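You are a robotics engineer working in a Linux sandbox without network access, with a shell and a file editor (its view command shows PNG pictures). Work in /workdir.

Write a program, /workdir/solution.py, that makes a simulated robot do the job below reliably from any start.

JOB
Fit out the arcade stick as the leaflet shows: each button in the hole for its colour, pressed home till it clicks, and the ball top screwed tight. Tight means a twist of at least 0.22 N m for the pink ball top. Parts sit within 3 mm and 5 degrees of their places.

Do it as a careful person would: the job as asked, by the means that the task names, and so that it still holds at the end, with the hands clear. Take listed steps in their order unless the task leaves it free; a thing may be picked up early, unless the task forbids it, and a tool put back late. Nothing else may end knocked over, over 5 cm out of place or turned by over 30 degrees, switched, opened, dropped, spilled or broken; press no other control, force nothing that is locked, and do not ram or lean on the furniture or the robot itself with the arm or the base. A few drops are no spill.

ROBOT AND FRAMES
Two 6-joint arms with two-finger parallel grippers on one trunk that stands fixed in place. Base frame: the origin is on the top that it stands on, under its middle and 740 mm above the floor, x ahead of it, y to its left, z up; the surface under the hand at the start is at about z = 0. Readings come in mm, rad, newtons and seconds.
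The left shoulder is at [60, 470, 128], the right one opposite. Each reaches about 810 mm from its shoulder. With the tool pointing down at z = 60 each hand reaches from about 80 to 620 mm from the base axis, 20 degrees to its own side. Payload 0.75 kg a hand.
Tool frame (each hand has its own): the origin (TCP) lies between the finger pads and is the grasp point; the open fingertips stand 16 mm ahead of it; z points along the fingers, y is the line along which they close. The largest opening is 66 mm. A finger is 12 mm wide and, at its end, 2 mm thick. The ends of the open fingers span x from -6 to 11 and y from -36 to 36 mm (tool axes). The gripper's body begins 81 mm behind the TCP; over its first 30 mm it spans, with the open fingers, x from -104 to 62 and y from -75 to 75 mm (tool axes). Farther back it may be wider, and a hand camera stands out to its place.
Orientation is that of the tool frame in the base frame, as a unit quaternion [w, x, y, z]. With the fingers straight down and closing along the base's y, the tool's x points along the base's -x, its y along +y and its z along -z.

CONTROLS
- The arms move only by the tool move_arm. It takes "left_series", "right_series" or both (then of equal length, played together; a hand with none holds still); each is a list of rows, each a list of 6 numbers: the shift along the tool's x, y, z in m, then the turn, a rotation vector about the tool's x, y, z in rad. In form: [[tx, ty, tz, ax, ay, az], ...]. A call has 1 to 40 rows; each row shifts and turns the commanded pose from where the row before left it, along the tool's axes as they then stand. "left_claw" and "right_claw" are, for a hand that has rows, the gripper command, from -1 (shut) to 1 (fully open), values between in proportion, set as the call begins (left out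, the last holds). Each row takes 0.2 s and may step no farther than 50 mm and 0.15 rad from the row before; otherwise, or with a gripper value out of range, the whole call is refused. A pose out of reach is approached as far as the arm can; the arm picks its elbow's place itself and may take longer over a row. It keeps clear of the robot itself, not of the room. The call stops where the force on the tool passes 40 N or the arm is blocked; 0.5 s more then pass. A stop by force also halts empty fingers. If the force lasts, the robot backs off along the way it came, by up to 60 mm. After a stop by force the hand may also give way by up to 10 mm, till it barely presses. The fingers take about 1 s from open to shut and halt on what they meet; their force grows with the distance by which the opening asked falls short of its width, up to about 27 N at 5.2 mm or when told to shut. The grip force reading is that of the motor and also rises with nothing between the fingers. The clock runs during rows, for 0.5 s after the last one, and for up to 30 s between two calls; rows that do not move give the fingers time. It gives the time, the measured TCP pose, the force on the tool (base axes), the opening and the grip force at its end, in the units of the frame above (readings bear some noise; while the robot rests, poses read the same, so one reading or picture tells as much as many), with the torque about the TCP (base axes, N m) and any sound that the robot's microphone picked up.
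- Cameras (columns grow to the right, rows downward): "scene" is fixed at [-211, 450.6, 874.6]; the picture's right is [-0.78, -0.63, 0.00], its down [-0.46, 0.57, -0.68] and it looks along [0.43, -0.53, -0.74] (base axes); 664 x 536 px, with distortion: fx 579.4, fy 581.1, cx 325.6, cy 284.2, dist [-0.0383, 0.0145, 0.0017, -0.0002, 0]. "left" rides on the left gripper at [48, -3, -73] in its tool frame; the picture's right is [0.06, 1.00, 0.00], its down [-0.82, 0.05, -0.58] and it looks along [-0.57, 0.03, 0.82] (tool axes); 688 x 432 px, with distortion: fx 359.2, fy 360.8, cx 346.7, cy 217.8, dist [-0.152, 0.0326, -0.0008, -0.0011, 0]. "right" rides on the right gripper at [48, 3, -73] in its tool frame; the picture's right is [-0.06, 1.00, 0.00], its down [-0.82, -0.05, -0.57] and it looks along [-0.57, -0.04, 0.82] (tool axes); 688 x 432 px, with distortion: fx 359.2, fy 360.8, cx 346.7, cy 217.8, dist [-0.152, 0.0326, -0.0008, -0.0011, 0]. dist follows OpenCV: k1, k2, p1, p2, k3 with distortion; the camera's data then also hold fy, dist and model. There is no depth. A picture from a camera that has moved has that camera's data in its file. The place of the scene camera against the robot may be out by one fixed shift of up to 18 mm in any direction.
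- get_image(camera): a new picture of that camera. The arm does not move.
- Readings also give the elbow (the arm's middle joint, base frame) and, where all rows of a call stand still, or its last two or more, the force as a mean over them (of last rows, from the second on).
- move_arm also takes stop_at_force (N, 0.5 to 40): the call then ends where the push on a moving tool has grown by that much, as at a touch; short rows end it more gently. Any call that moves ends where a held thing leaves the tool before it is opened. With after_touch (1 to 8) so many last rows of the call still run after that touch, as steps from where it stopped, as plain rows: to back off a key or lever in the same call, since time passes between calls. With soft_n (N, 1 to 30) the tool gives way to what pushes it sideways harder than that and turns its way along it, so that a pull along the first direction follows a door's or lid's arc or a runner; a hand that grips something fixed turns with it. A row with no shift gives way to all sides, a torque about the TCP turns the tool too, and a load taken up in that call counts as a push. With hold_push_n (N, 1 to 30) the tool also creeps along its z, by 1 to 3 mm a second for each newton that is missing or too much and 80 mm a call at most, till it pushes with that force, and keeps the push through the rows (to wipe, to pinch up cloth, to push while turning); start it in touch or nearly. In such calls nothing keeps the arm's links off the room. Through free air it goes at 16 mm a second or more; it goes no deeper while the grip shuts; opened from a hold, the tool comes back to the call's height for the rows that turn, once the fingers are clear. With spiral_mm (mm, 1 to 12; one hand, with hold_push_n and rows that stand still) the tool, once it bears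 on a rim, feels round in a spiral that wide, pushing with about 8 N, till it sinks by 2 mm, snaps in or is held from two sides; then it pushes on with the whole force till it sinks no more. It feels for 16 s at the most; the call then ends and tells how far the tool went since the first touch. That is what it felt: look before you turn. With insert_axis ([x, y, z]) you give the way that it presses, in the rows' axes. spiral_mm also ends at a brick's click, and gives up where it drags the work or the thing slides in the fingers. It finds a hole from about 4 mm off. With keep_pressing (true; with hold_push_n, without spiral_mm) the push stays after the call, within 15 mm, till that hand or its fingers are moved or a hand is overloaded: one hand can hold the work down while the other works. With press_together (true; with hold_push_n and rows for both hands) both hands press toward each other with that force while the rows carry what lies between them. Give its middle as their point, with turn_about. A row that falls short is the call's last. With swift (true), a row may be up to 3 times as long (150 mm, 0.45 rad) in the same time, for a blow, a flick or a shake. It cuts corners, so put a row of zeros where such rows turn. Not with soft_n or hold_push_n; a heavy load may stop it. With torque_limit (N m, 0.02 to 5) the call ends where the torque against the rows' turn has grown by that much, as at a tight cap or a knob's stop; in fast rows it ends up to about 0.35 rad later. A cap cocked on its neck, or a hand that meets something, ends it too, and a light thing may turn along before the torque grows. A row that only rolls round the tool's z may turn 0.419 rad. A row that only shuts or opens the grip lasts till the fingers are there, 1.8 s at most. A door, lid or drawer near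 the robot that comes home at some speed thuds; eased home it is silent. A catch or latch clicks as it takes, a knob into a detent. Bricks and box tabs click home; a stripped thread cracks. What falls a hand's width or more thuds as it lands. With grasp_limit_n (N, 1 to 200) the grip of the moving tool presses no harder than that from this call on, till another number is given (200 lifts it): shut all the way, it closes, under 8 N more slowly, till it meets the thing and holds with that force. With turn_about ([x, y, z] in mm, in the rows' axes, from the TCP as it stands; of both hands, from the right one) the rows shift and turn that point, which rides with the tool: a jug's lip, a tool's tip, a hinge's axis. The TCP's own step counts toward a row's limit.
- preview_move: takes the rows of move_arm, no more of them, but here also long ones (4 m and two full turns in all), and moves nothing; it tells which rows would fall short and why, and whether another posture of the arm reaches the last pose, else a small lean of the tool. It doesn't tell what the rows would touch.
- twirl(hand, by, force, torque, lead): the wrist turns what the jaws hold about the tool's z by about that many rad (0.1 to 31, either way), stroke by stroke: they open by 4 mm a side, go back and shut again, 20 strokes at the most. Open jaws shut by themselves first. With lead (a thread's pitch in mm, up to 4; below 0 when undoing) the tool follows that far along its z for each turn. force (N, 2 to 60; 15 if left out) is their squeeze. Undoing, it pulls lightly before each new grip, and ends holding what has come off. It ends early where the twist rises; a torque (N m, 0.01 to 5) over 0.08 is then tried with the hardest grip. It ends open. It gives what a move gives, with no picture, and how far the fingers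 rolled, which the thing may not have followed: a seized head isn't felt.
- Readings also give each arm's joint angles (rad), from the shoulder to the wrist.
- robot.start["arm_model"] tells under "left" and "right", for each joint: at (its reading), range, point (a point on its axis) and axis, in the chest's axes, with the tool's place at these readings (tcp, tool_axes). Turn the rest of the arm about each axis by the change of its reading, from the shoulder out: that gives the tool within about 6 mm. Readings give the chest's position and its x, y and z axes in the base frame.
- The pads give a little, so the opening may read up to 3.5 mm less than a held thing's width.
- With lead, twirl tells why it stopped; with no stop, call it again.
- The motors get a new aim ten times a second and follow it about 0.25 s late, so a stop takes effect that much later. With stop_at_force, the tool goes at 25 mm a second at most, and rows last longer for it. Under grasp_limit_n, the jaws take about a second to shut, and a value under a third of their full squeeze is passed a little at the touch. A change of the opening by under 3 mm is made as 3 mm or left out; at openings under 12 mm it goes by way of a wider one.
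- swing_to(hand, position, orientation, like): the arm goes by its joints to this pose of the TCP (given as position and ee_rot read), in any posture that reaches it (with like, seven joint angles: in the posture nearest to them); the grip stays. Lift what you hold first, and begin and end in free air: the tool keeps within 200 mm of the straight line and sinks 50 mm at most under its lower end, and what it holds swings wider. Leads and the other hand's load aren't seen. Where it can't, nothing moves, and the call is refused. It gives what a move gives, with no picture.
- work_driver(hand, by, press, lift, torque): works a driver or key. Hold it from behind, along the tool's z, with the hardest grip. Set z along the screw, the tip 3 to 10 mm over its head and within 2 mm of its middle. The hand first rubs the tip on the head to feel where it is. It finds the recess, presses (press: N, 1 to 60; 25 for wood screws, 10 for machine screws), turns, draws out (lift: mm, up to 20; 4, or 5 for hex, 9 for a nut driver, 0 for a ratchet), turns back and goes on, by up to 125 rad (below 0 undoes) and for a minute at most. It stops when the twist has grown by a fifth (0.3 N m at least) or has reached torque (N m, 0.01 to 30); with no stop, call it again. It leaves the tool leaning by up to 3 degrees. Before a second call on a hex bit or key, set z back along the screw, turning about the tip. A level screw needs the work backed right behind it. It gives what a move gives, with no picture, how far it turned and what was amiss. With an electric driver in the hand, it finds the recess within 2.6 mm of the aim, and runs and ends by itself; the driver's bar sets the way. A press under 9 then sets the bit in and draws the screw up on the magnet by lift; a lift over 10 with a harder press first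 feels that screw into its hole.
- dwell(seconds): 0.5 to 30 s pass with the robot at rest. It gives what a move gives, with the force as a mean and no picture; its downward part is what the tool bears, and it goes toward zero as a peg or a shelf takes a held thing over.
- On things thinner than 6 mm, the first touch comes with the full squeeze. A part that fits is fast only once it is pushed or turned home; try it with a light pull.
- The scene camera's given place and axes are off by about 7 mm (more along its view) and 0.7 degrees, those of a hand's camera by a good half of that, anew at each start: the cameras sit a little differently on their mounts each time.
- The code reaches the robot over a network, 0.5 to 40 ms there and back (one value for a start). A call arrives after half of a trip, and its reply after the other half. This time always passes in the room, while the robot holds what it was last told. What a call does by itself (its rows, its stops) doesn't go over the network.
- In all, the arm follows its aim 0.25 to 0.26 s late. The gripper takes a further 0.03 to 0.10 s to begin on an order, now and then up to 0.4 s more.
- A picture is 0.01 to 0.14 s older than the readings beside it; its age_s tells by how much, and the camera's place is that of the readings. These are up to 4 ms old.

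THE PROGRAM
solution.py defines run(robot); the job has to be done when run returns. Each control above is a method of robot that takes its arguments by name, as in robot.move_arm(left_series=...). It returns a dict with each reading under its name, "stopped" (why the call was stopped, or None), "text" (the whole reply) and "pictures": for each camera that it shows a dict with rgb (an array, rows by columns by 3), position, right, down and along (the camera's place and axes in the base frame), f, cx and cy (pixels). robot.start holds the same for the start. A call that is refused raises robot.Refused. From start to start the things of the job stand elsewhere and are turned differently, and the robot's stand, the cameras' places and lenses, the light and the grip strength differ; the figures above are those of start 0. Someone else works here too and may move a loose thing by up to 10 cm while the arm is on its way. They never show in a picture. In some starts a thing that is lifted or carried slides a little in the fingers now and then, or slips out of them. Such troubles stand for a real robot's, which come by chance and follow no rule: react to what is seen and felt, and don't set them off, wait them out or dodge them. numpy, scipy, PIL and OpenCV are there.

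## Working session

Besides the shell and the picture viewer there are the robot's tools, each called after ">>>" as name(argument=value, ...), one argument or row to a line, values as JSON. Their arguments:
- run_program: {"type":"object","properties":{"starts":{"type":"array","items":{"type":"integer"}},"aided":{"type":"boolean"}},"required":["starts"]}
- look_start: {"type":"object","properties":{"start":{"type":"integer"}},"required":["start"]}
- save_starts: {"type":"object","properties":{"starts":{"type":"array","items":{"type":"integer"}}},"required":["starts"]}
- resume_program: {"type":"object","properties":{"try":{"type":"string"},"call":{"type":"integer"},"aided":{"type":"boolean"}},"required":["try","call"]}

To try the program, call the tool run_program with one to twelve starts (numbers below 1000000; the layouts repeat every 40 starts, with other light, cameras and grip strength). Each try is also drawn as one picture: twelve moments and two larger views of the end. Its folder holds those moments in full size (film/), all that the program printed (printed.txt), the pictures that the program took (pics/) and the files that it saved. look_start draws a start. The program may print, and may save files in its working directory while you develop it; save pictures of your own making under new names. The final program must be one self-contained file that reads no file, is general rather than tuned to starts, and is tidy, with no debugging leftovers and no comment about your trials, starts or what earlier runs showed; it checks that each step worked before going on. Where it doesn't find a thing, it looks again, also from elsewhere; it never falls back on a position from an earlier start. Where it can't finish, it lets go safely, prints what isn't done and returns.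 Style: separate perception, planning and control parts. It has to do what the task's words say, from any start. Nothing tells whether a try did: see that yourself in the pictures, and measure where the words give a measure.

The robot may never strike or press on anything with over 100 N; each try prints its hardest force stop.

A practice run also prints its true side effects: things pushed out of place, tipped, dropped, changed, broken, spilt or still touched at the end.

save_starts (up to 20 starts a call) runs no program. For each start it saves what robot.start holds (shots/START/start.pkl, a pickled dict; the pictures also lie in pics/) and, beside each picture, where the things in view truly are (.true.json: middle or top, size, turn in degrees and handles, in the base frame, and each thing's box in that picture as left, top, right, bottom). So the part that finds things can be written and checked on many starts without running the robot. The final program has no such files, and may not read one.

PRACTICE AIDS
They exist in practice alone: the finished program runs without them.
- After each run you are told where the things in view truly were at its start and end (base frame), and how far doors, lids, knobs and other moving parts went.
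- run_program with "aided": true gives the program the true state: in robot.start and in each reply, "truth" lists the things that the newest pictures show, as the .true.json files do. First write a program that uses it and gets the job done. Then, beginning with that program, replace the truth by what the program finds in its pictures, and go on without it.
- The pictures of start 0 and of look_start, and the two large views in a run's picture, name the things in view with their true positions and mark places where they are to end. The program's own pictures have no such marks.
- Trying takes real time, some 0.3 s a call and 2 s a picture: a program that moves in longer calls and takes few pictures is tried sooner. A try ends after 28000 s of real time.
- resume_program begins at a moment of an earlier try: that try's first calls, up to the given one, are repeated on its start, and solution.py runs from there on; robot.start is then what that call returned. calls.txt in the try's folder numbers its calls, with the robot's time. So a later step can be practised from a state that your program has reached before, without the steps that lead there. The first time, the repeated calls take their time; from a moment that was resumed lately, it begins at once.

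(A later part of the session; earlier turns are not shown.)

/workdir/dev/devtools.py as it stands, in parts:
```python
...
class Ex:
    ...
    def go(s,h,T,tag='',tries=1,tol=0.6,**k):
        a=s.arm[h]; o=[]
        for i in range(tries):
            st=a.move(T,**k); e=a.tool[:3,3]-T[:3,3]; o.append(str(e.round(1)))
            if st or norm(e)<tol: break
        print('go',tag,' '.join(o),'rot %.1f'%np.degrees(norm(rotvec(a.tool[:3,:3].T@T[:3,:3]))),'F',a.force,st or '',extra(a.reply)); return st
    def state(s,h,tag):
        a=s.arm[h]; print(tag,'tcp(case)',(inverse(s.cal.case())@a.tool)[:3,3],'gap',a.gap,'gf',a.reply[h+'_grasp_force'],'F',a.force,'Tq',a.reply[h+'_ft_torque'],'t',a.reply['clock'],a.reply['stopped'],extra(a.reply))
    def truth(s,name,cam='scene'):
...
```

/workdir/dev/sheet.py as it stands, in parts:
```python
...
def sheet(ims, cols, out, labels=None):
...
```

```bash
cd /workdir; sed -i "s/print('go',tag,' '.join(o),'rot %.1f'%np.degrees(norm(rotvec(a.tool\[:3,:3\].T@T\[:3,:3\]))),'F',a.force,st or '',extra(a.reply))/print('go',tag,' '.join(o),'rot %.1f'%np.degrees(norm(rotvec(a.tool[:3,:3].T@T[:3,:3]))),'F',a.force,(st or '')[:40])/; s/a.reply\['stopped'\],extra(a.reply))/extra(a.reply))/" dev/devtools.py; sed -E 's/stopped in row ([0-9]+) \(right hand\): the force on the tool changed by as much as was asked; the commanded pose now lies on the row.s line, as far along as the tool got/STOP\1/g' runs/008_start3/printed.txt | head -72 | cut -c1-200; cat > dev/lp.py <<'EOF'
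import sys, glob, pickle, cv2
sys.path.insert(0,'/workdir/dev'); from sheet import sheet
P,_=pickle.load(open(glob.glob('/workdir/runs/%s*/log.pkl'%sys.argv[1])[0],'rb'))
idx=list(eval(sys.argv[2])); cols=int(sys.argv[3]); crop=eval(sys.argv[4]) if len(sys.argv)>4 else (0,688,0,432,1)
sheet([cv2.resize(P[i]['rgb'][crop[2]:crop[3],crop[0]:crop[1],::-1],None,fx=crop[4],fy=crop[4],interpolation=cv2.INTER_CUBIC if crop[4]>=1 else cv2.INTER_AREA) for i in idx],cols,'/workdir/dev/a.png',['%d %s'%(i,P[i]['tag']) for i in idx])
EOF
python3 dev/lp.py 008 "list(range(3,13))+[17,18,19,29,30]" 5 "(170,520,0,300,1)"
```

```text
  look 0 cal True (329, 331) change [ 4.28 -3.51 -0.83] [-2.47  1.49  0.24]
  look 1 cal True (355, 362) change [0.02 0.49 0.01] [ 0.16 -0.01 -0.04]
  look 2 cal True (310, 311) change [-0.01  0.16  0.23] [ 0.   -0.05 -0.12]
go  [-0.8 -1.8  0. ] rot 0.3 F [-0.1 -1.  -3.4]  
go  [1.3 0.6 2.6] rot 0.9 F [5.  1.9 1.2]  
go hover [-0.6 -1.1  0.4] [-2.6 -0.4 -3.2] [-1.2 -0.3 -1.3] rot 0.5 F [-0.5  0.3 -3.8]  
go down [1.9 0.8 1. ] [ 1.  -0.5  0.3] rot 0.4 F [1.6 0.4 1.5]  
gripped tcp(case) [287.1   51.79 -18.33] gap 31.8 gf 32.8 F [2.3 0.5 6.5] Tq [-0.05, 0.09, -0.09] t 20.8 None 
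go lift [-0.  -0.2 -0.8] rot 0.3 F [ 0.   0.1 -3.8]  
lifted tcp(case) [286.03  52.23  76.19] gap 31.8 gf 33.3 F [ 0.   0.1 -3.8] Tq [0.02, -0.06, 0.01] t 21.9 None 
go above [ 0.9 -4.6 -5. ] rot 0.8 F [-3.2 -6.1 -1.1]  
  look 7 above True (182, 192) change [ 1.12 -0.41  0.52] [-0.09  0.05  0.1 ]
go near [0.5 3.4 2.4] [-0.4  0.3 -1. ] [ 0.3  0.1 -0.8] [ 0.7 -0.9  1.2] rot 0.2 F [-1.  -1.8 -2.3]  
  look 8 near True (155, 171) change [-0.89  0.6  -0.24] [ 0.03 -0.04 -0.05]
go near [1.  1.  0.9] [-0.4  0.1 -0.5] rot 0.2 F [4.  9.6 0.2]  
go in [0.1 0.2 6.9] rot 0.3 F [-0.5  0.6 -2.2] STOP4 STOP4
in tcp(case) [-14.99  -2.84  27.87] gap 31.8 gf 33.0 F [-0.5  0.6 -2.2] Tq [0.24, -0.15, 0.0] t 31.4 STOP4 STOP4
   truth red arcade button [-10.58  -4.15  12.  ] [50.0, 80.0] tilt 3 yaw -53.0
   truth red arcade button [295.36 -24.54 -35.  ] [4.0, 32.0] tilt 0 yaw -90.0
opened tcp(case) [-11.13  -3.37  28.64] gap 39.8 gf 0.0 F [-2.2 -4.1 -1.4] Tq [0.14, -0.03, 0.01] t 32.4 None 
go up [-2.5 -1.6 -6.8] rot 1.8 F [-0.6 -1.9 -3.1]  
   truth red arcade button [-11.58  -4.26  -4.  ] [35.0, 63.0] tilt 0 yaw -58.0
   truth red arcade button [295.36 -24.54 -35.  ] [4.0, 32.0] tilt 0 yaw -90.0
go press [-1.3  0.1  5. ] rot 1.0 F [-0.3 -2.1 -0.4] STOP5 heard: snap | STOP5
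touch tcp(case) [-14.77  -4.21  24.04] gap 0.0 gf 25.7 F [-0.3 -2.1 -0.4] Tq [0.13, -0.07, 0.01] t 36.9 STOP5 heard: snap | STOP5
push10 tcp(case) [-15.08  -4.    23.92] gap 0.0 gf 25.7 F [-0.6  0.  10.4] Tq [-0.23, 0.13, -0.02] t 38.6 None 
push20 tcp(case) [-15.06  -4.05  23.87] gap 0.0 gf 25.9 F [-3.  -6.7 22. ] Tq [-0.47, 0.25, -0.01] t 40.3 None 
go up [  2.   -3.3 -18.3] rot 1.4 F [-2.4 -3.7 -1.8]  
   truth red arcade button [-11.58  -4.26  -5.  ] [34.0, 62.0] tilt 0 yaw -58.0
   truth red arcade button [295.36 -24.54 -35.  ] [4.0, 32.0] tilt 0 yaw -90.0
go  [ 0.3 -0.1 -8.9] rot 0.8 F [-0.7 -0.4 -3.1]  
go  [1.  3.6 1.3] rot 0.4 F [2.6 4.7 0.4]  
go hover [-1.2 -1.3  0. ] [-1.7 -3.5 -3.2] [ 0.3 -0.9 -1.2] rot 0.5 F [ 0.7 -0.3 -3.6]  
go down [1.6 0.9 2.1] [0.  0.  0.2] rot 0.2 F [-0.1  0.7  2.3]  
gripped tcp(case) [219.32 -31.76 -18.56] gap 31.8 gf 33.0 F [1.1 0.6 4.2] Tq [-0.1, 0.05, 0.0] t 49.8 None 
go lift [ 2.3 -0.3 -0.4] rot 0.5 F [-0.1 -0.1 -3.4]  
lifted tcp(case) [218.37 -28.59  76.6 ] gap 31.8 gf 32.2 F [-0.1 -0.1 -3.4] Tq [0.09, -0.01, -0.02] t 51.0 None 
go above [-1.6 -2.8  0.1] rot 0.3 F [-2.5 -4.9 -2.4]  
  look 17 above True (215, 228) change [ 1.06 -0.25  0.16] [-0.06 -0.03  0.02]
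go near [-0.4  3.7 -0.1] [-2.   0.6 -0.9] [-0.3  0.5  1. ] [0.5 0.5 0.5] rot 0.2 F [4.3 6.4 0.6]  
  look 18 near True (162, 190) change [-0.96  0.39  0.09] [-0.02 -0.03 -0.03]
go near [-0.2  0.2 -0.6] [-1.  -1.1  0.6] [ 1.2  0.1 -2. ] [1.1 0.2 1.2] rot 0.7 F [ 1.3  2.9 -2.1]  
in tcp(case) [26.88 19.38 29.2 ] gap 31.6 gf 33.1 F [ 6.6  7.6 10.4] Tq [-0.05, 0.14, 0.03] t 76.6 None the right tool went since the first touch: [5.2, -9.7, -1.3]
   truth yellow arcade button [29.18 19.2  15.  ] [54.0, 82.0] tilt 0 yaw -81.0
   truth yellow arcade button [361.96  57.84 -35.  ] [4.0, 32.0] tilt 0 yaw -90.0
opened tcp(case) [27.21 19.4  29.29] gap 39.8 gf 0.1 F [-1.1 -0.1  0.2] Tq [0.02, -0.02, 0.04] t 78.4 None 
go up [ -5.7  -7.4 -14.5] rot 2.2 F [-3.5 -6.5 -0.4]  
   truth yellow arcade button [25.48  6.74  9.  ] [37.0, 88.0] tilt 46 yaw -80.0
   truth yellow arcade button [361.96  57.84 -35.  ] [4.0, 32.0] tilt 0 yaw -90.0
go press [-7.  -5.2 22. ] rot 1.3 F [-0.4  1.4  5.5] STOP3 STOP3
touch tcp(case) [28.26  3.8  40.98] gap 8.5 gf 32.9 F [-0.4  1.4  5.5] Tq [0.04, 0.05, 0.02] t 81.7 STOP3 STOP3
push10 tcp(case) [27.23  4.24 41.16] gap 8.3 gf 32.8 F [-1.4  0.7 12.3] Tq [-0.12, 0.18, 0.02] t 83.4 None 
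push20 tcp(case) [26.13  4.5  41.39] gap 8.1 gf 32.6 F [-2.1 -2.2 22.1] Tq [-0.25, 0.21, 0.0] t 85.2 None 
go up [-6.2 -2.2 -9.2] rot 1.3 F [-8.4 -7.3  8. ]  
   truth yellow arcade button [23.5   6.53 11.  ] [37.0, 91.0] tilt 57 yaw -83.0
   truth yellow arcade button [361.96  57.84 -35.  ] [4.0, 32.0] tilt 0 yaw -90.0
go  [ 4.1 -2.6 -9.3] rot 0.8 F [1.2 1.2 0.8] stopped in row 2 (right hand): the held thing left the tool; the commanded pose is now the measured one stopped in row 2 (right hand): the held thing left 
go  [-0.6  0.2  2.8] rot 1.3 F [3.7 0.7 0.7]  
go hover [0.4 1.6 4.7] [-0.5  0.2 -1.6] [-1.3 -1.3 -0.9] rot 0.6 F [-0.2 -1.9 -3.3]  
go down [ 1.4 -0.7  1.3] [ 0.4  0.2 -0.1] rot 0.2 F [ 1.1 -0.5  2.8]  
gripped tcp(case) [368.35 -13.72 -18.63] gap 31.6 gf 32.8 F [0.3 0.1 7.1] Tq [0.03, 0.21, -0.02] t 95.6 None 
go lift [-2.2 -1.6 -2.6] rot 0.6 F [ 1.  -0.9 -4.9]  
lifted tcp(case) [370.76 -15.88  74.41] gap 31.6 gf 32.9 F [ 1.  -0.9 -4.9] Tq [0.01, -0.15, 0.04] t 97.0 None 
go above [ 0.8 -1.5 -2.2] rot 0.7 F [-2.7 -4.7 -2. ]  
  look 27 above True (145, 157) change [ 0.08 -0.08  0.17] [ 0.01 -0.04  0.03]
go near [-0.   1.   0.1] [-0.1  0.3 -1.4] [-0.5 -0.5  1.2] [-0.7 -1.4  0.3] rot 0.2 F [-2.7 -4.7 -0.9]  
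  look 28 near True (117, 135) change [-0.47 -0.01 -0.11] [ 0.01 -0.1  -0.04]
go near [-0.2 -0.4 -0.9] [1.  1.5 1. ] [1.1 1.6 1.7] [ 0.3 -1.   0. ] rot 0.2 F [0.  0.3 1.4]  
go in [-0.2 -1.8 10.1] rot 0.4 F [-0.6 -2.7 -1.3] STOP4 STOP4
in tcp(case) [98.8   1.42 31.12] gap 31.6 gf 33.0 F [-0.6 -2.7 -1.3] Tq [0.13, -0.06, -0.01] t 107.0 STOP4 STOP4
   truth blue arcade button [105.83  -1.72  15.  ] [53.0, 83.0] tilt 5 yaw -48.0
   truth blue arcade button [204.78 116.51 -35.  ] [4.0, 32.0] tilt 0 yaw -90.0
```

View /workdir/dev/a.png

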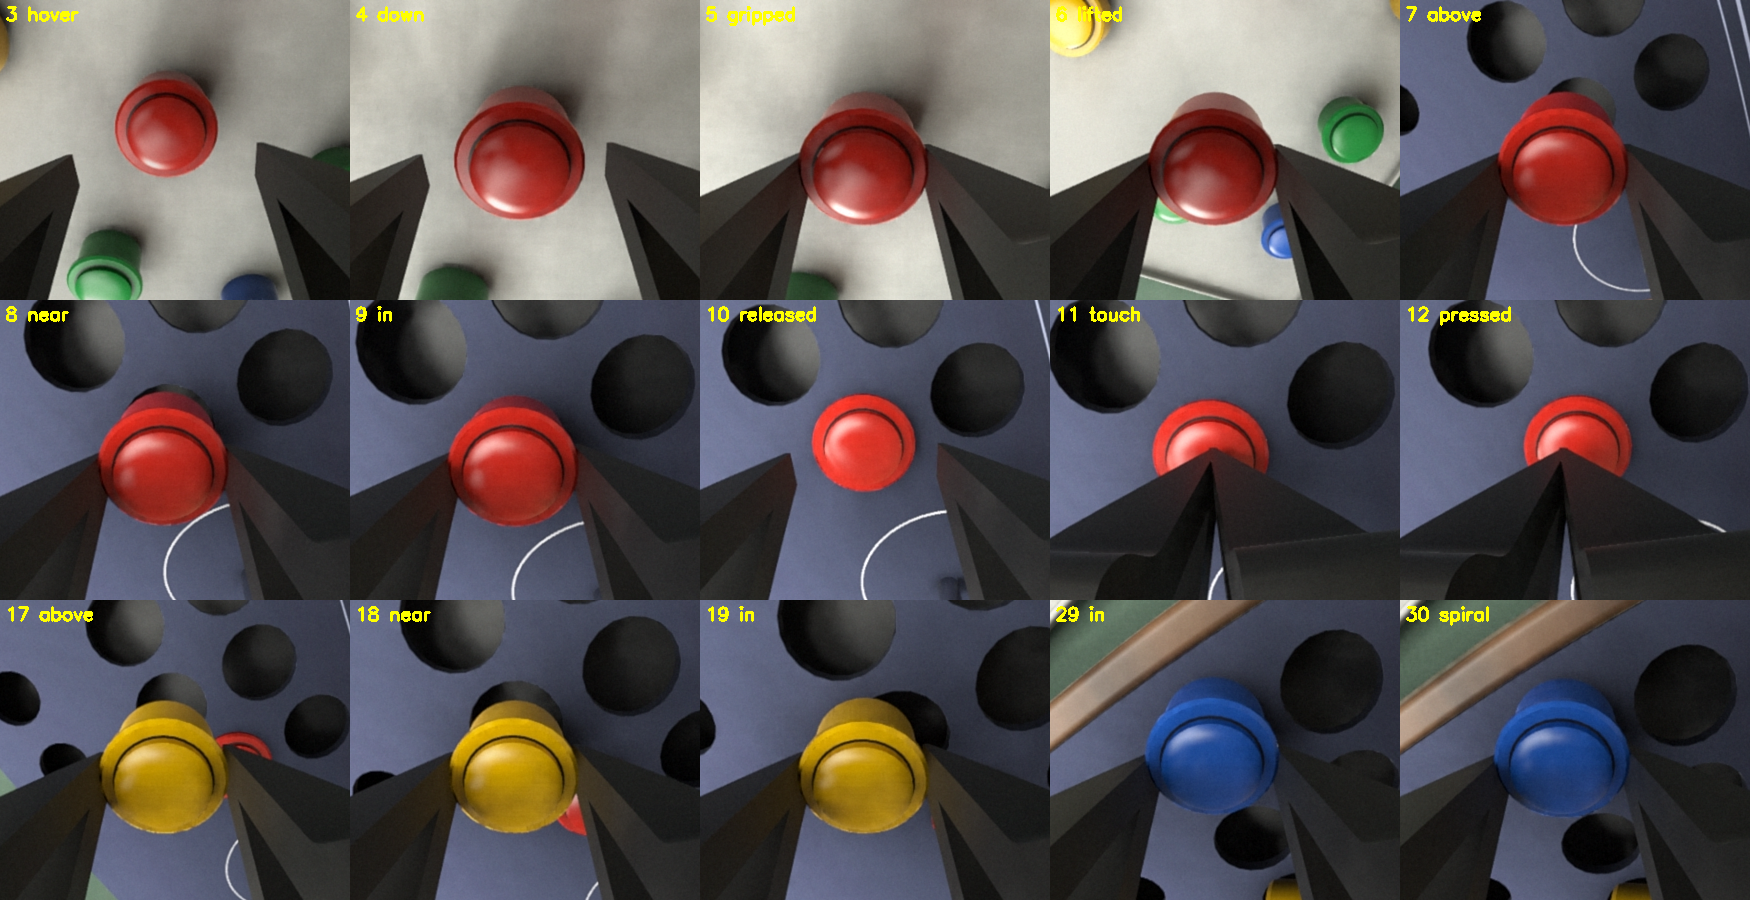

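```bash
cd /workdir; ls dev dev/src runs; wc -l dev/src/*.py dev/*.py; cat dev/build.py; cat dev/src/a_base.py dev/src/b_kit.py
```

```text
dev:
__pycache__
a.png
an1.py
b.png
ba1.pkl
ba1.py
build.py
cal1.py
core.py
devtools.py
e1.py
finger0.py
finger1.pkl
finger1.py
fobs.pkl
geo0.pkl
geo0.py
kin0.py
lib0.py
lp.py
reach.py
sheet.py
sheet0.png
sheet1.png
sheet2.png
sheet3.png
sheet4.png
sheet5.png
sheet6.png
src
t_cal.py
track0.pkl
track0.py
vis0.py

dev/src:
a_base.py
b_kit.py
c_vision.py
f_arm.py

runs:
002_start1
004_start0
005_start0
006_start1
007_start0
007_start4
007_start7
008_start3
  158 dev/src/a_base.py
   14 dev/src/b_kit.py
  358 dev/src/c_vision.py
  129 dev/src/f_arm.py
   19 dev/an1.py
   26 dev/ba1.py
   12 dev/build.py
   31 dev/cal1.py
  658 dev/core.py
   52 dev/devtools.py
   28 dev/e1.py
   30 dev/finger0.py
   59 dev/finger1.py
   84 dev/geo0.py
   33 dev/kin0.py
   38 dev/lib0.py
    5 dev/lp.py
   13 dev/reach.py
   18 dev/sheet.py
   17 dev/t_cal.py
   21 dev/track0.py
   93 dev/vis0.py
 1896 total
import sys, glob, re
def core(dev=True):
    fs=sorted(glob.glob('/workdir/dev/src/*.py')); T={f.split('/')[-1][0]:open(f).read() for f in fs}
    s=T.pop('a').replace('#KIT\n',T.pop('b'))+''.join(T[k] for k in sorted(T))
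    if not dev: s=''.join(l for l in s.splitlines(True) if '#DEV' not in l)
    return s
if __name__=='__main__':
    a=sys.argv[1:]
    open('/workdir/dev/core.py','w').write(core())
    if a==['final']: s=core(False).rstrip()+'\n'
    else: s=core()+open('/workdir/dev/devtools.py').read()+''.join(open(f).read() for f in a)
    compile(s,'solution.py','exec'); open('/workdir/solution.py','w').write(s)
"""Fit out the arcade stick: eleven buttons, shaft sleeve, dust washer and ball top.

Lengths are in mm and angles in rad. A pose is a 4 x 4 matrix.
The file has five parts: the kit, geometry, perception, planning and control.
"""
from dataclasses import dataclass, field

import cv2
import numpy as np
from scipy.ndimage import map_coordinates
from scipy.spatial.transform import Rotation

HANDS = ("left", "right")
UP = np.array([0.0, 0.0, 1.0])

#KIT

# =====================================================================================
# Geometry
# =====================================================================================


def rot(vector):
    return cv2.Rodrigues(np.asarray(vector, float))[0]


def rotvec(matrix):
    return Rotation.from_matrix(matrix[:3, :3]).as_rotvec()


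def pose(rotation=None, place=(0, 0, 0)):
    T = np.eye(4)
    if rotation is not None:
        T[:3, :3] = rotation
    T[:3, 3] = place
    return T


def inverse(T):
    return pose(T[:3, :3].T, -T[:3, :3].T @ T[:3, 3])


def carry(T, points):
    return np.asarray(points, float) @ T[:3, :3].T + T[:3, 3]


def small_pose(x):
    """The pose for a shift x[:3] and a turn x[3:]."""
    return pose(rot(x[3:]), x[:3])


def six(T):
    """The inverse of small_pose."""
    return np.r_[T[:3, 3], rotvec(T)]


def shifted(T, by):
    return pose(T[:3, :3], T[:3, 3] + by)


def norm(v):
    return float(np.linalg.norm(v))


def unit(v):
    v = np.asarray(v, float)
    return v / np.maximum(np.linalg.norm(v, axis=-1, keepdims=True), 1e-12)


def turn_onto(a, b):
    """The smallest rotation that takes direction a to direction b."""
    axis = np.cross(a, b)
    if norm(axis) < 1e-9:
        axis = np.cross(a, [0.6, 0.8, 0.0])
    return rot(unit(axis) * angle_between(a, b))


def angle_between(a, b):
    return float(np.arctan2(norm(np.cross(a, b)), np.dot(a, b)))


def wrap(angle):
    return (angle + np.pi) % (2 * np.pi) - np.pi


def circle(count):
    a = np.linspace(0, 2 * np.pi, count, endpoint=False)
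    return np.c_[np.cos(a), np.sin(a), np.zeros(count)]


def bearing(yaw):
    return np.array([np.cos(yaw), np.sin(yaw), 0.0])


def pointing_down(yaw, lean=0.0):
    """Tool axes: fingers down, the camera facing yaw, the fingertips leaning that way."""
    return rot([0, 0, yaw]) @ rot([0, -lean, 0]) @ np.diag([-1.0, 1.0, -1.0])


class Chain:
    """Kinematics of one arm, in the six joints that move."""

    def __init__(self, model, chest):
        self.used = [j for j, axis in enumerate(model["axis"]) if any(axis)]
        self.home = np.array(model["at"])[self.used]
        self.limits = np.array(model["range"])[self.used]
        self.axes = unit(np.array(model["axis"])[self.used])
        self.points = np.array(model["point"])[self.used] + chest
        axes = Rotation.from_matrix(np.array(model["tool_axes"]).T).as_matrix()
        self.tool = pose(axes, np.array(model["tcp"]) + chest)
        self.shoulder = self.points[1]
        self.span = norm(self.points[2] - self.points[1]) + norm(self.points[4] - self.points[2])
        self.hand_length = norm(self.tool[:3, 3] - self.points[4])

    def frames(self, q):
        T, frames = np.eye(4), []
        for axis, point, change in zip(self.axes, self.points, q - self.home):
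            R = rot(axis * change)
            T = T @ pose(R, point - R @ point)
            frames.append(T)
        return frames

    def forward(self, q):
        return self.frames(q)[-1] @ self.tool

    def jacobian(self, q):
        frames = self.frames(q)
        tcp = (frames[-1] @ self.tool)[:3, 3]
        axes = np.array([T[:3, :3] @ a for T, a in zip(frames, self.axes)])
        points = np.array([carry(T, p) for T, p in zip(frames, self.points)])
        return np.vstack([np.cross(axes, tcp - points).T, axes.T])

    def solve(self, target, seed):
        """Joint angles near seed that give the target pose, or come nearest to it."""
        q = np.array(seed, float)
        scale = np.array([1, 1, 1, 200, 200, 200.0])
        for _ in range(60):
            T = self.forward(q)
            error = scale * np.r_[target[:3, 3] - T[:3, 3], rotvec(target[:3, :3] @ T[:3, :3].T)]
            if norm(error) < 0.003:
                break
            J = self.jacobian(q) * scale[:, None]
            step = np.linalg.solve(J.T @ J + np.eye(6) * (1 + norm(error)), J.T @ error)
            q += step * min(1.0, 0.3 / np.abs(step).max())
        return q

    def wrist(self, T):
        return T[:3, 3] - self.hand_length * T[:3, 2]

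    def stretch(self, T):
        """The share of its full length that the arm needs for tool pose T."""
        return norm(self.wrist(T) - self.shoulder) / self.span

    def outward(self, point):
        """The yaw from the shoulder to a point."""
        return float(np.arctan2(point[1] - self.shoulder[1], point[0] - self.shoulder[0]))


# =====================================================================================
# The kit
# =====================================================================================

# The case's frame lies in the middle of its panel: x from the lever to the buttons, y to the back.
PANEL_HEIGHT = 53.0
PANEL_HALF = np.array([129.0, 95.0])
HOLES = np.array([[25, 66, 11.85], [62, 66, 11.85], [99, 66, 11.85],
                  [-12, -4, 14.85], [25, 9, 14.85], [62, 9, 14.85], [99, 2, 14.85],
                  [-12, -44, 14.85], [25, -31, 14.85], [62, -31, 14.85], [99, -38, 14.85]])
SHAFT = np.array([-84.98, -8.19, 0.0])
RING_RADIUS = 37.3
STRIPES = (-68.5, -75.4, -81.8)
```

```bash
cd /workdir; cat dev/src/c_vision.py
```

```text
# =====================================================================================
# Perception
# =====================================================================================

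# Where each hand's camera is meant to sit on its tool.
MOUNT = {"left": pose(rot(np.radians([-28.05, -26.42, 83.62])), [47.62, -2.88, -72.27]),
         "right": pose(rot(np.radians([-26.88, -28.51, 90.21])), [47.73, 2.89, -72.64])}

# Corners of a finger's outline in the tool frame, y from its inner face.
FINGER_FAR_ROOT = np.array([-27.36, 7.11, -54.5])
FINGER_FAR_TIP = np.array([-1.55, -0.10, 16.15])
FINGER_NEAR_TIP = np.array([8.10, -0.07, 16.05])
FINGER_OUTER_TIP = np.array([8.06, 2.50, 16.05])
FINGER_OUTER_ROOT = np.array([19.67, 26.05, -40.2])


class Picture:
    """One camera picture with its lens model."""

    def __init__(self, data):
        self.rgb = np.asarray(data["rgb"])
        self.height, self.width = self.rgb.shape[:2]
        self.focal = np.array([data["f"], data.get("fy", data["f"])], float)
        self.centre = np.array([data["cx"], data["cy"]], float)
        self.dist = np.array(data.get("dist", np.zeros(5)), float)
        axes = np.array([data["right"], data["down"], data["along"]]).T
        self.read_pose = pose(Rotation.from_matrix(axes).as_matrix(), data["position"])
        self.smooth = cv2.GaussianBlur(self.rgb.astype(np.float32), (0, 0), 0.7)
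        self.grey = self.smooth.mean(axis=2)
        self.blueness = self.smooth[..., 2] - self.smooth[..., :2].mean(axis=2)

    def project(self, points):
        """Pixels of points that are given in the camera's frame."""
        depth = np.maximum(points[..., 2], 1.0)
        x, y = points[..., 0] / depth, points[..., 1] / depth
        r = np.minimum(x * x + y * y, 2.5)
        k1, k2, p1, p2 = self.dist[:4]
        k = 1 + k1 * r + k2 * r * r
        u = x * k + 2 * p1 * x * y + p2 * (r + 2 * x * x)
        v = y * k + p1 * (r + 2 * y * y) + 2 * p2 * x * y
        return np.stack([u, v], axis=-1) * self.focal + self.centre

    def rays(self, pixels):
        """Unit directions, in the camera's frame, through pixels."""
        flat = (np.asarray(pixels, float).reshape(-1, 1, 2) - self.centre) / self.focal
        flat = cv2.undistortPointsIter(flat, np.eye(3), self.dist, None, None, (3, 40, 1e-8))
        return unit(np.c_[flat[:, 0], np.ones(len(flat))])

    def shows(self, pixels, margin=2.0):
        return ((pixels[..., 0] > margin) & (pixels[..., 0] < self.width - 1 - margin)
                & (pixels[..., 1] > margin) & (pixels[..., 1] < self.height - 1 - margin))

    def lookup(self, plane, pixels):
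        """The plane's values at the nearest pixels."""
        i = np.clip(np.round(pixels), 0, [self.width - 1, self.height - 1]).astype(int)
        return plane[i[..., 1], i[..., 0]]

    def blank(self):
        return np.zeros((self.height, self.width), np.uint8)


def sample(plane, pixels):
    return map_coordinates(plane, [pixels[..., 1], pixels[..., 0]], order=1, mode="nearest")


def grown(mask, by):
    return cv2.dilate(mask.astype(np.uint8), np.ones((2 * by + 1, 2 * by + 1), np.uint8)) > 0


def scan_lines(pixels, normals, reach):
    """Offsets, a quarter pixel apart, and the pixels at them across an outline."""
    offsets = np.arange(-reach - 2, reach + 2.01, 0.25)
    return offsets[8:-8], pixels[:, None] + normals[:, None] * offsets[None, :, None]


def step_of(values):
    return values[:, 12:-4] - values[:, 4:-12]


def ridge_of(values):
    return values[:, 8:-8] - 0.5 * (values[:, 16:] + values[:, :-16])


def peak_of(response, offsets):
    """Offset and height of each row's peak; the height is 0 where it lies at the row's end."""
    best, height = response.argmax(axis=1), response.max(axis=1)
    near = np.abs(np.arange(len(offsets))[None] - best[:, None]) <= 6
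    weight = np.clip(response - 0.6 * height[:, None], 0, None) * near
    inner = (best > 0) & (best < len(offsets) - 1)
    return weight @ offsets / np.maximum(weight.sum(axis=1), 1e-9), height * inner


@dataclass
class Edges:
    """Points of a model's outline with the pixels where the picture shows them."""
    points: np.ndarray
    pixels: np.ndarray
    normals: np.ndarray
    sought: int

    def misfit(self, picture, to_camera):
        return ((picture.project(carry(to_camera, self.points)) - self.pixels) * self.normals).sum(axis=1)


def outline_in(picture, to_camera, points, tangents):
    """Pixels and picture normals of model points, and which of them lie in the picture."""
    seen = carry(to_camera, points)
    pixels = picture.project(seen)
    along = unit(picture.project(carry(to_camera, points + 0.01 * tangents)) - pixels)
    inside = picture.shows(pixels, 4) & (unit(seen)[:, 2] > 0.55)
    return pixels, np.c_[along[:, 1], -along[:, 0]], inside


def fit_to_edges(picture, place, find_edges, start, covariance, reaches, noise=0.5):
    """Fit the numbers x, known as start +- covariance, so that the model at place(x) lies on its edges.

    Returns x, its covariance, the number of edge points that agree and the number looked for.
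    """
    x, prior = np.array(start, float), np.linalg.inv(covariance)
    information, agreeing, sought = prior, 0, 0
    nudges = 1e-5 * np.eye(6)
    for reach in reaches:
        edges = find_edges(place(x), reach)
        if len(edges.points) < 6:
            return np.array(start, float), covariance, 0, edges.sought
        back = inverse(place(x))
        H = np.array([six(back @ place(x + d)) for d in 1e-5 * np.eye(len(x))]).T / 1e-5
        for _ in range(4):
            T = place(x)
            misfit = edges.misfit(picture, T)
            J = np.array([edges.misfit(picture, T @ small_pose(d)) - misfit for d in nudges]).T / 1e-5 @ H
            weight = 1 / (1 + (misfit / max(0.5, reach / 4)) ** 2) / max(noise, reach / 4) ** 2
            information = prior + J.T @ (J * weight[:, None])
            x = x - np.linalg.solve(information, J.T @ (weight * misfit) + prior @ (x - start))
        agreeing, sought = int((np.abs(edges.misfit(picture, place(x))) < 1.0).sum()), edges.sought
    return x, np.linalg.inv(information), agreeing, sought


# ---- the robot's own fingers --------------------------------------------------------


def finger_outline(gap):
    """Points and tangents of the straight edges of both fingers, in the tool frame."""
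    lines = ((FINGER_OUTER_TIP, FINGER_OUTER_ROOT, 18), (FINGER_FAR_TIP, FINGER_NEAR_TIP, 8),
             (FINGER_FAR_ROOT, FINGER_FAR_TIP, 18))
    points, tangents = [], []
    for side in (1, -1):
        for a, b, count in lines:
            share = np.linspace(0.12, 0.88, count)[:, None]
            points.append((a + share * (b - a) + [0, gap / 2, 0]) * [1, side, 1])
            tangents.append(np.tile(unit(b - a) * [side, 1, side], (count, 1)))
    return np.vstack(points), np.vstack(tangents)


def finger_edges(picture, gap, to_camera, reach):
    points, tangents = finger_outline(gap)
    pixels, normals, inside = outline_in(picture, to_camera, points, tangents)
    offsets, lines = scan_lines(pixels, normals, reach)
    offset, height = peak_of(step_of(sample(picture.grey, lines)), offsets)
    ok = inside & (height > 12)
    return Edges(points[ok], (pixels + offset[:, None] * normals)[ok], normals[ok], int(inside.sum()))


def rough_mount_shift(picture, hand, gap):
    """Search widely for the shift of the camera on its mount that puts the fingers where they show."""
    points, tangents = finger_outline(gap)
    to_camera = inverse(MOUNT[hand])
    normals = outline_in(picture, to_camera, points, tangents)[1]
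    across = np.arange(-10, 10.1, 0.8)
    grid = np.stack(np.meshgrid(across, across, np.arange(-10, 10.1, 2.0)), axis=-1).reshape(-1, 3)
    pixels = picture.project(carry(to_camera, points)[None] - grid[:, None])
    shade = np.log(picture.grey + 10)
    contrast = sample(shade, pixels + 3 * normals) - sample(shade, pixels - 3 * normals)
    return MOUNT[hand][:3, :3] @ grid[np.clip(contrast, -0.6, 0.6).sum(axis=1).argmax()]


def finger_mask(picture, gap, to_camera, margin=5):
    """The pixels that the fingers and their carriages may cover."""
    mask = picture.blank()
    corners = np.array([FINGER_FAR_ROOT, FINGER_FAR_TIP, FINGER_NEAR_TIP, FINGER_OUTER_TIP, FINGER_OUTER_ROOT])
    for side in (1, -1):
        c = (corners + [0, gap / 2, 0]) * [1, side, 1]
        line = picture.project(carry(to_camera, np.vstack([np.linspace(a, b, 10) for a, b in zip(c, c[1:])])))
        edge, below = picture.width / 2 + side * picture.width, 2 * picture.height
        knuckle = line[-1, 1] - (0 if gap > 50 else 35)
        rest = [[line[-1, 0], knuckle], [edge, knuckle], [edge, below], [line[0, 0], below]]
        cv2.fillPoly(mask, [np.vstack([line, rest]).round().astype(np.int32)], 1)
    return grown(mask, margin)


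# ---- the case -----------------------------------------------------------------------


def panel_likeness(picture):
    """1 where a pixel has the panel's dark blue, 0 where it has not."""
    red, green, blue = cv2.split(cv2.GaussianBlur(picture.smooth, (0, 0), 0.8) + 6)
    blueish, reddish = np.log(blue / green), np.abs(np.log(red / green))
    return (np.clip((blueish - 0.1) / 0.12, 0, 1) * np.clip((0.9 - blueish) / 0.15, 0, 1)
            * np.clip((0.3 - reddish) / 0.1, 0, 1)).astype(np.float32)


def search_case(picture, camera, centre, radius, hidden=None, cell=3.0):
    """Match the panel's pattern to the picture as seen from above. Returns score and (x, y, yaw)."""
    border = int(190 / cell)
    steps = np.arange(-border - int(radius / cell), border + int(radius / cell) + 1) * cell
    x, y = np.meshgrid(centre[0] + steps, centre[1] + steps)
    seen = carry(inverse(camera), np.stack([x, y, np.full(x.shape, PANEL_HEIGHT)], axis=-1))
    pixels = picture.project(seen)
    known = picture.shows(pixels) & (unit(seen)[..., 2] > 0.55)
    if hidden is not None:
        known &= ~picture.lookup(hidden, pixels)
    top = ((sample(panel_likeness(picture), pixels) - 0.5) * known).astype(np.float32)
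    gx, gy = np.meshgrid(*[np.arange(-border, border + 1) * cell] * 2)
    best = (-1.0, None)
    for yaw in np.radians(np.arange(0, 360, 3)):
        u, v = gx * np.cos(yaw) + gy * np.sin(yaw), gy * np.cos(yaw) - gx * np.sin(yaw)
        beyond = np.maximum(np.abs(u) - PANEL_HALF[0], np.abs(v) - PANEL_HALF[1])
        pattern = np.select([beyond < 0, beyond < 18], [1, -1], 0).astype(np.float32)
        for hx, hy, hole_radius in HOLES:
            pattern[np.hypot(u - hx, v - hy) < hole_radius] = -3
        scores = cv2.matchTemplate(top, pattern, cv2.TM_CCORR) * 2 / np.abs(pattern).sum()
        _, score, _, (i, j) = cv2.minMaxLoc(scores)
        if score > best[0]:
            best = (score, np.array([x[0, i + border], y[j + border, 0], wrap(yaw)]))
    return best


def case_marks(open_holes):
    """Points and tangents of the open holes' rims and of the white lines, and which are lines."""
    rims = [HOLES[k] * [1, 1, 0] + HOLES[k, 2] * circle(32) for k in open_holes]
    along = np.linspace(-112, 112, 32)
    lines = [SHAFT + RING_RADIUS * circle(64)] + [np.c_[along, np.full(32, y), np.zeros(32)] for y in STRIPES]
    tangents = [np.cross(circle(32), UP)] * len(rims) + [np.cross(circle(64), UP), np.tile([1.0, 0, 0], (96, 1))]
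    points = np.vstack(rims + lines)
    return points, np.vstack(tangents), np.arange(len(points)) >= 32 * len(rims)


def case_edges(picture, open_holes, hidden, to_camera, reach):
    points, tangents, is_line = case_marks(open_holes)
    pixels, normals, inside = outline_in(picture, to_camera, points, tangents)
    inside &= ~picture.lookup(hidden, pixels)
    offsets, lines = scan_lines(pixels, normals, reach)
    response = np.where(is_line[:, None], 0.5 * ridge_of(sample(picture.grey, lines)),
                        step_of(sample(picture.blueness, lines)))
    offset, height = peak_of(response, offsets)
    found = pixels + offset[:, None] * normals
    ok = inside & (height > 4) & picture.shows(found) & ~picture.lookup(hidden, found)
    return Edges(points[ok], found[ok], normals[ok], int(inside.sum()))


# ---- calibration --------------------------------------------------------------------


class Calibration:
    """A Kalman filter for the place of the case and for the errors in each arm's readings.

    Per arm it holds joint offsets, the camera's error on its mount, sag that grows with reach,
    and some play that is forgotten as the hand moves on.
    """

    CASE = slice(0, 3)
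    CASE_SPREAD = np.array([25.0, 25.0, 0.1])
    PLAY_SPREAD = np.array([0.35, 0.35, 0.35, 0.0015, 0.0015, 0.001])
    ARM_SPREAD = np.r_[0.02, 0.015, 0.015, 0.05, 0.035, 0.06, [4.0] * 3, [0.005] * 3, 0.006, 0.006, PLAY_SPREAD]

    def __init__(self, chains):
        self.chains = chains
        size = len(self.ARM_SPREAD)
        self.block = {hand: 3 + size * k + np.arange(size) for k, hand in enumerate(HANDS)}
        self.x = np.zeros(3 + 2 * size)
        self.covariance = np.diag(np.r_[self.CASE_SPREAD, self.ARM_SPREAD, self.ARM_SPREAD] ** 2)

    def _arm(self, hand, x):
        return (self.x if x is None else x)[self.block[hand]]

    def case(self, x=None):
        cx, cy, yaw = (self.x if x is None else x)[self.CASE]
        return pose(rot([0, 0, yaw]), [cx, cy, PANEL_HEIGHT])

    def mount(self, hand, x=None):
        error = self._arm(hand, x)[6:12]
        return pose(rot(error[3:]) @ MOUNT[hand][:3, :3], MOUNT[hand][:3, 3] + error[:3])

    def joint_error(self, hand, q, x=None):
        arm, chain = self._arm(hand, x), self.chains[hand]
        reach = norm((chain.wrist(chain.forward(q)) - chain.shoulder)[:2])
        return arm[:6] + np.r_[0, arm[12:14], 0, 0, 0] * (reach - 450) / 200

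    def tool(self, hand, q, x=None):
        """The true pose of the tool when the motors read q."""
        T = self.chains[hand].forward(q + self.joint_error(hand, q, x))
        return T @ small_pose(self._arm(hand, x)[14:])

    def camera(self, hand, q, x=None):
        return self.tool(hand, q, x) @ self.mount(hand, x)

    def motors_for(self, hand, target, seed):
        """The motor readings at which the tool truly has the target pose."""
        wanted = target @ inverse(small_pose(self._arm(hand, None)[14:]))
        q = self.chains[hand].solve(wanted, seed + self.joint_error(hand, seed))
        return q - self.joint_error(hand, q - self.joint_error(hand, seed))

    def moved(self, hand, distance):
        keep = np.exp(-distance / 120.0)
        play = self.block[hand][14:]
        self.x[play] *= keep
        self.covariance[play, :] *= keep
        self.covariance[:, play] *= keep
        self.covariance[play, play] += (1 - keep ** 2) * self.PLAY_SPREAD ** 2

    def put_case(self, place):
        """Forget where the case was and start again from a rough place."""
        self.x[self.CASE] = place
        self.covariance[self.CASE, :] = self.covariance[:, self.CASE] = 0
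        self.covariance[self.CASE, self.CASE] = np.diag(self.CASE_SPREAD ** 2)

    def loosen_case(self, shift):
        """Allow for the case having slid by about so much."""
        self.covariance[self.CASE, self.CASE] += np.diag([shift, shift, shift / 100]) ** 2

    def _fit(self, picture, place, find_edges, start, reaches, least, share):
        x, covariance, agreeing, sought = fit_to_edges(picture, place, find_edges, start, self.covariance, reaches)
        self.last = (agreeing, sought) #DEV
        if agreeing < max(least, share * sought):
            return False
        self.x, self.covariance = x, (covariance + covariance.T) / 2
        return True

    def see_fingers(self, hand, picture, gap, first=False):
        """Learn the camera's place on the tool from the outline of the open fingers."""
        start = self.x.copy()
        if first:
            start[self.block[hand][6:9]] = rough_mount_shift(picture, hand, gap)
        return self._fit(picture, lambda x: inverse(self.mount(hand, x)),
                         lambda T, reach: finger_edges(picture, gap, T, reach), start, (6, 4, 3, 2), 40, 0.55)

    def see_case(self, hand, q, picture, open_holes, hidden, reaches=(6, 4, 2, 2)):
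        """Learn from the holes and white lines of the panel. False if they are not where expected."""
        return self._fit(picture, lambda x: inverse(self.camera(hand, q, x)) @ self.case(x),
                         lambda T, reach: case_edges(picture, open_holes, hidden, T, reach),
                         self.x, reaches, 30, 0.6)

    def find_case(self, hand, q, picture, open_holes, hidden):
        """Search the picture for the case, wherever it stands, and learn from it."""
        camera = self.camera(hand, q)
        aim = camera[:3, 3] + camera[:3, 2] * (camera[2, 3] - PANEL_HEIGHT) * 0.8
        score, place = search_case(picture, camera, aim, 200, hidden, 2.5)
        self.score = score #DEV
        if score < 0.2:
            return False
        before = self.x.copy(), self.covariance.copy()
        self.put_case(place)
        if self.see_case(hand, q, picture, open_holes, hidden, (12, 10, 8, 5, 3, 2, 2)):
            return True
        self.x, self.covariance = before
        return False
```

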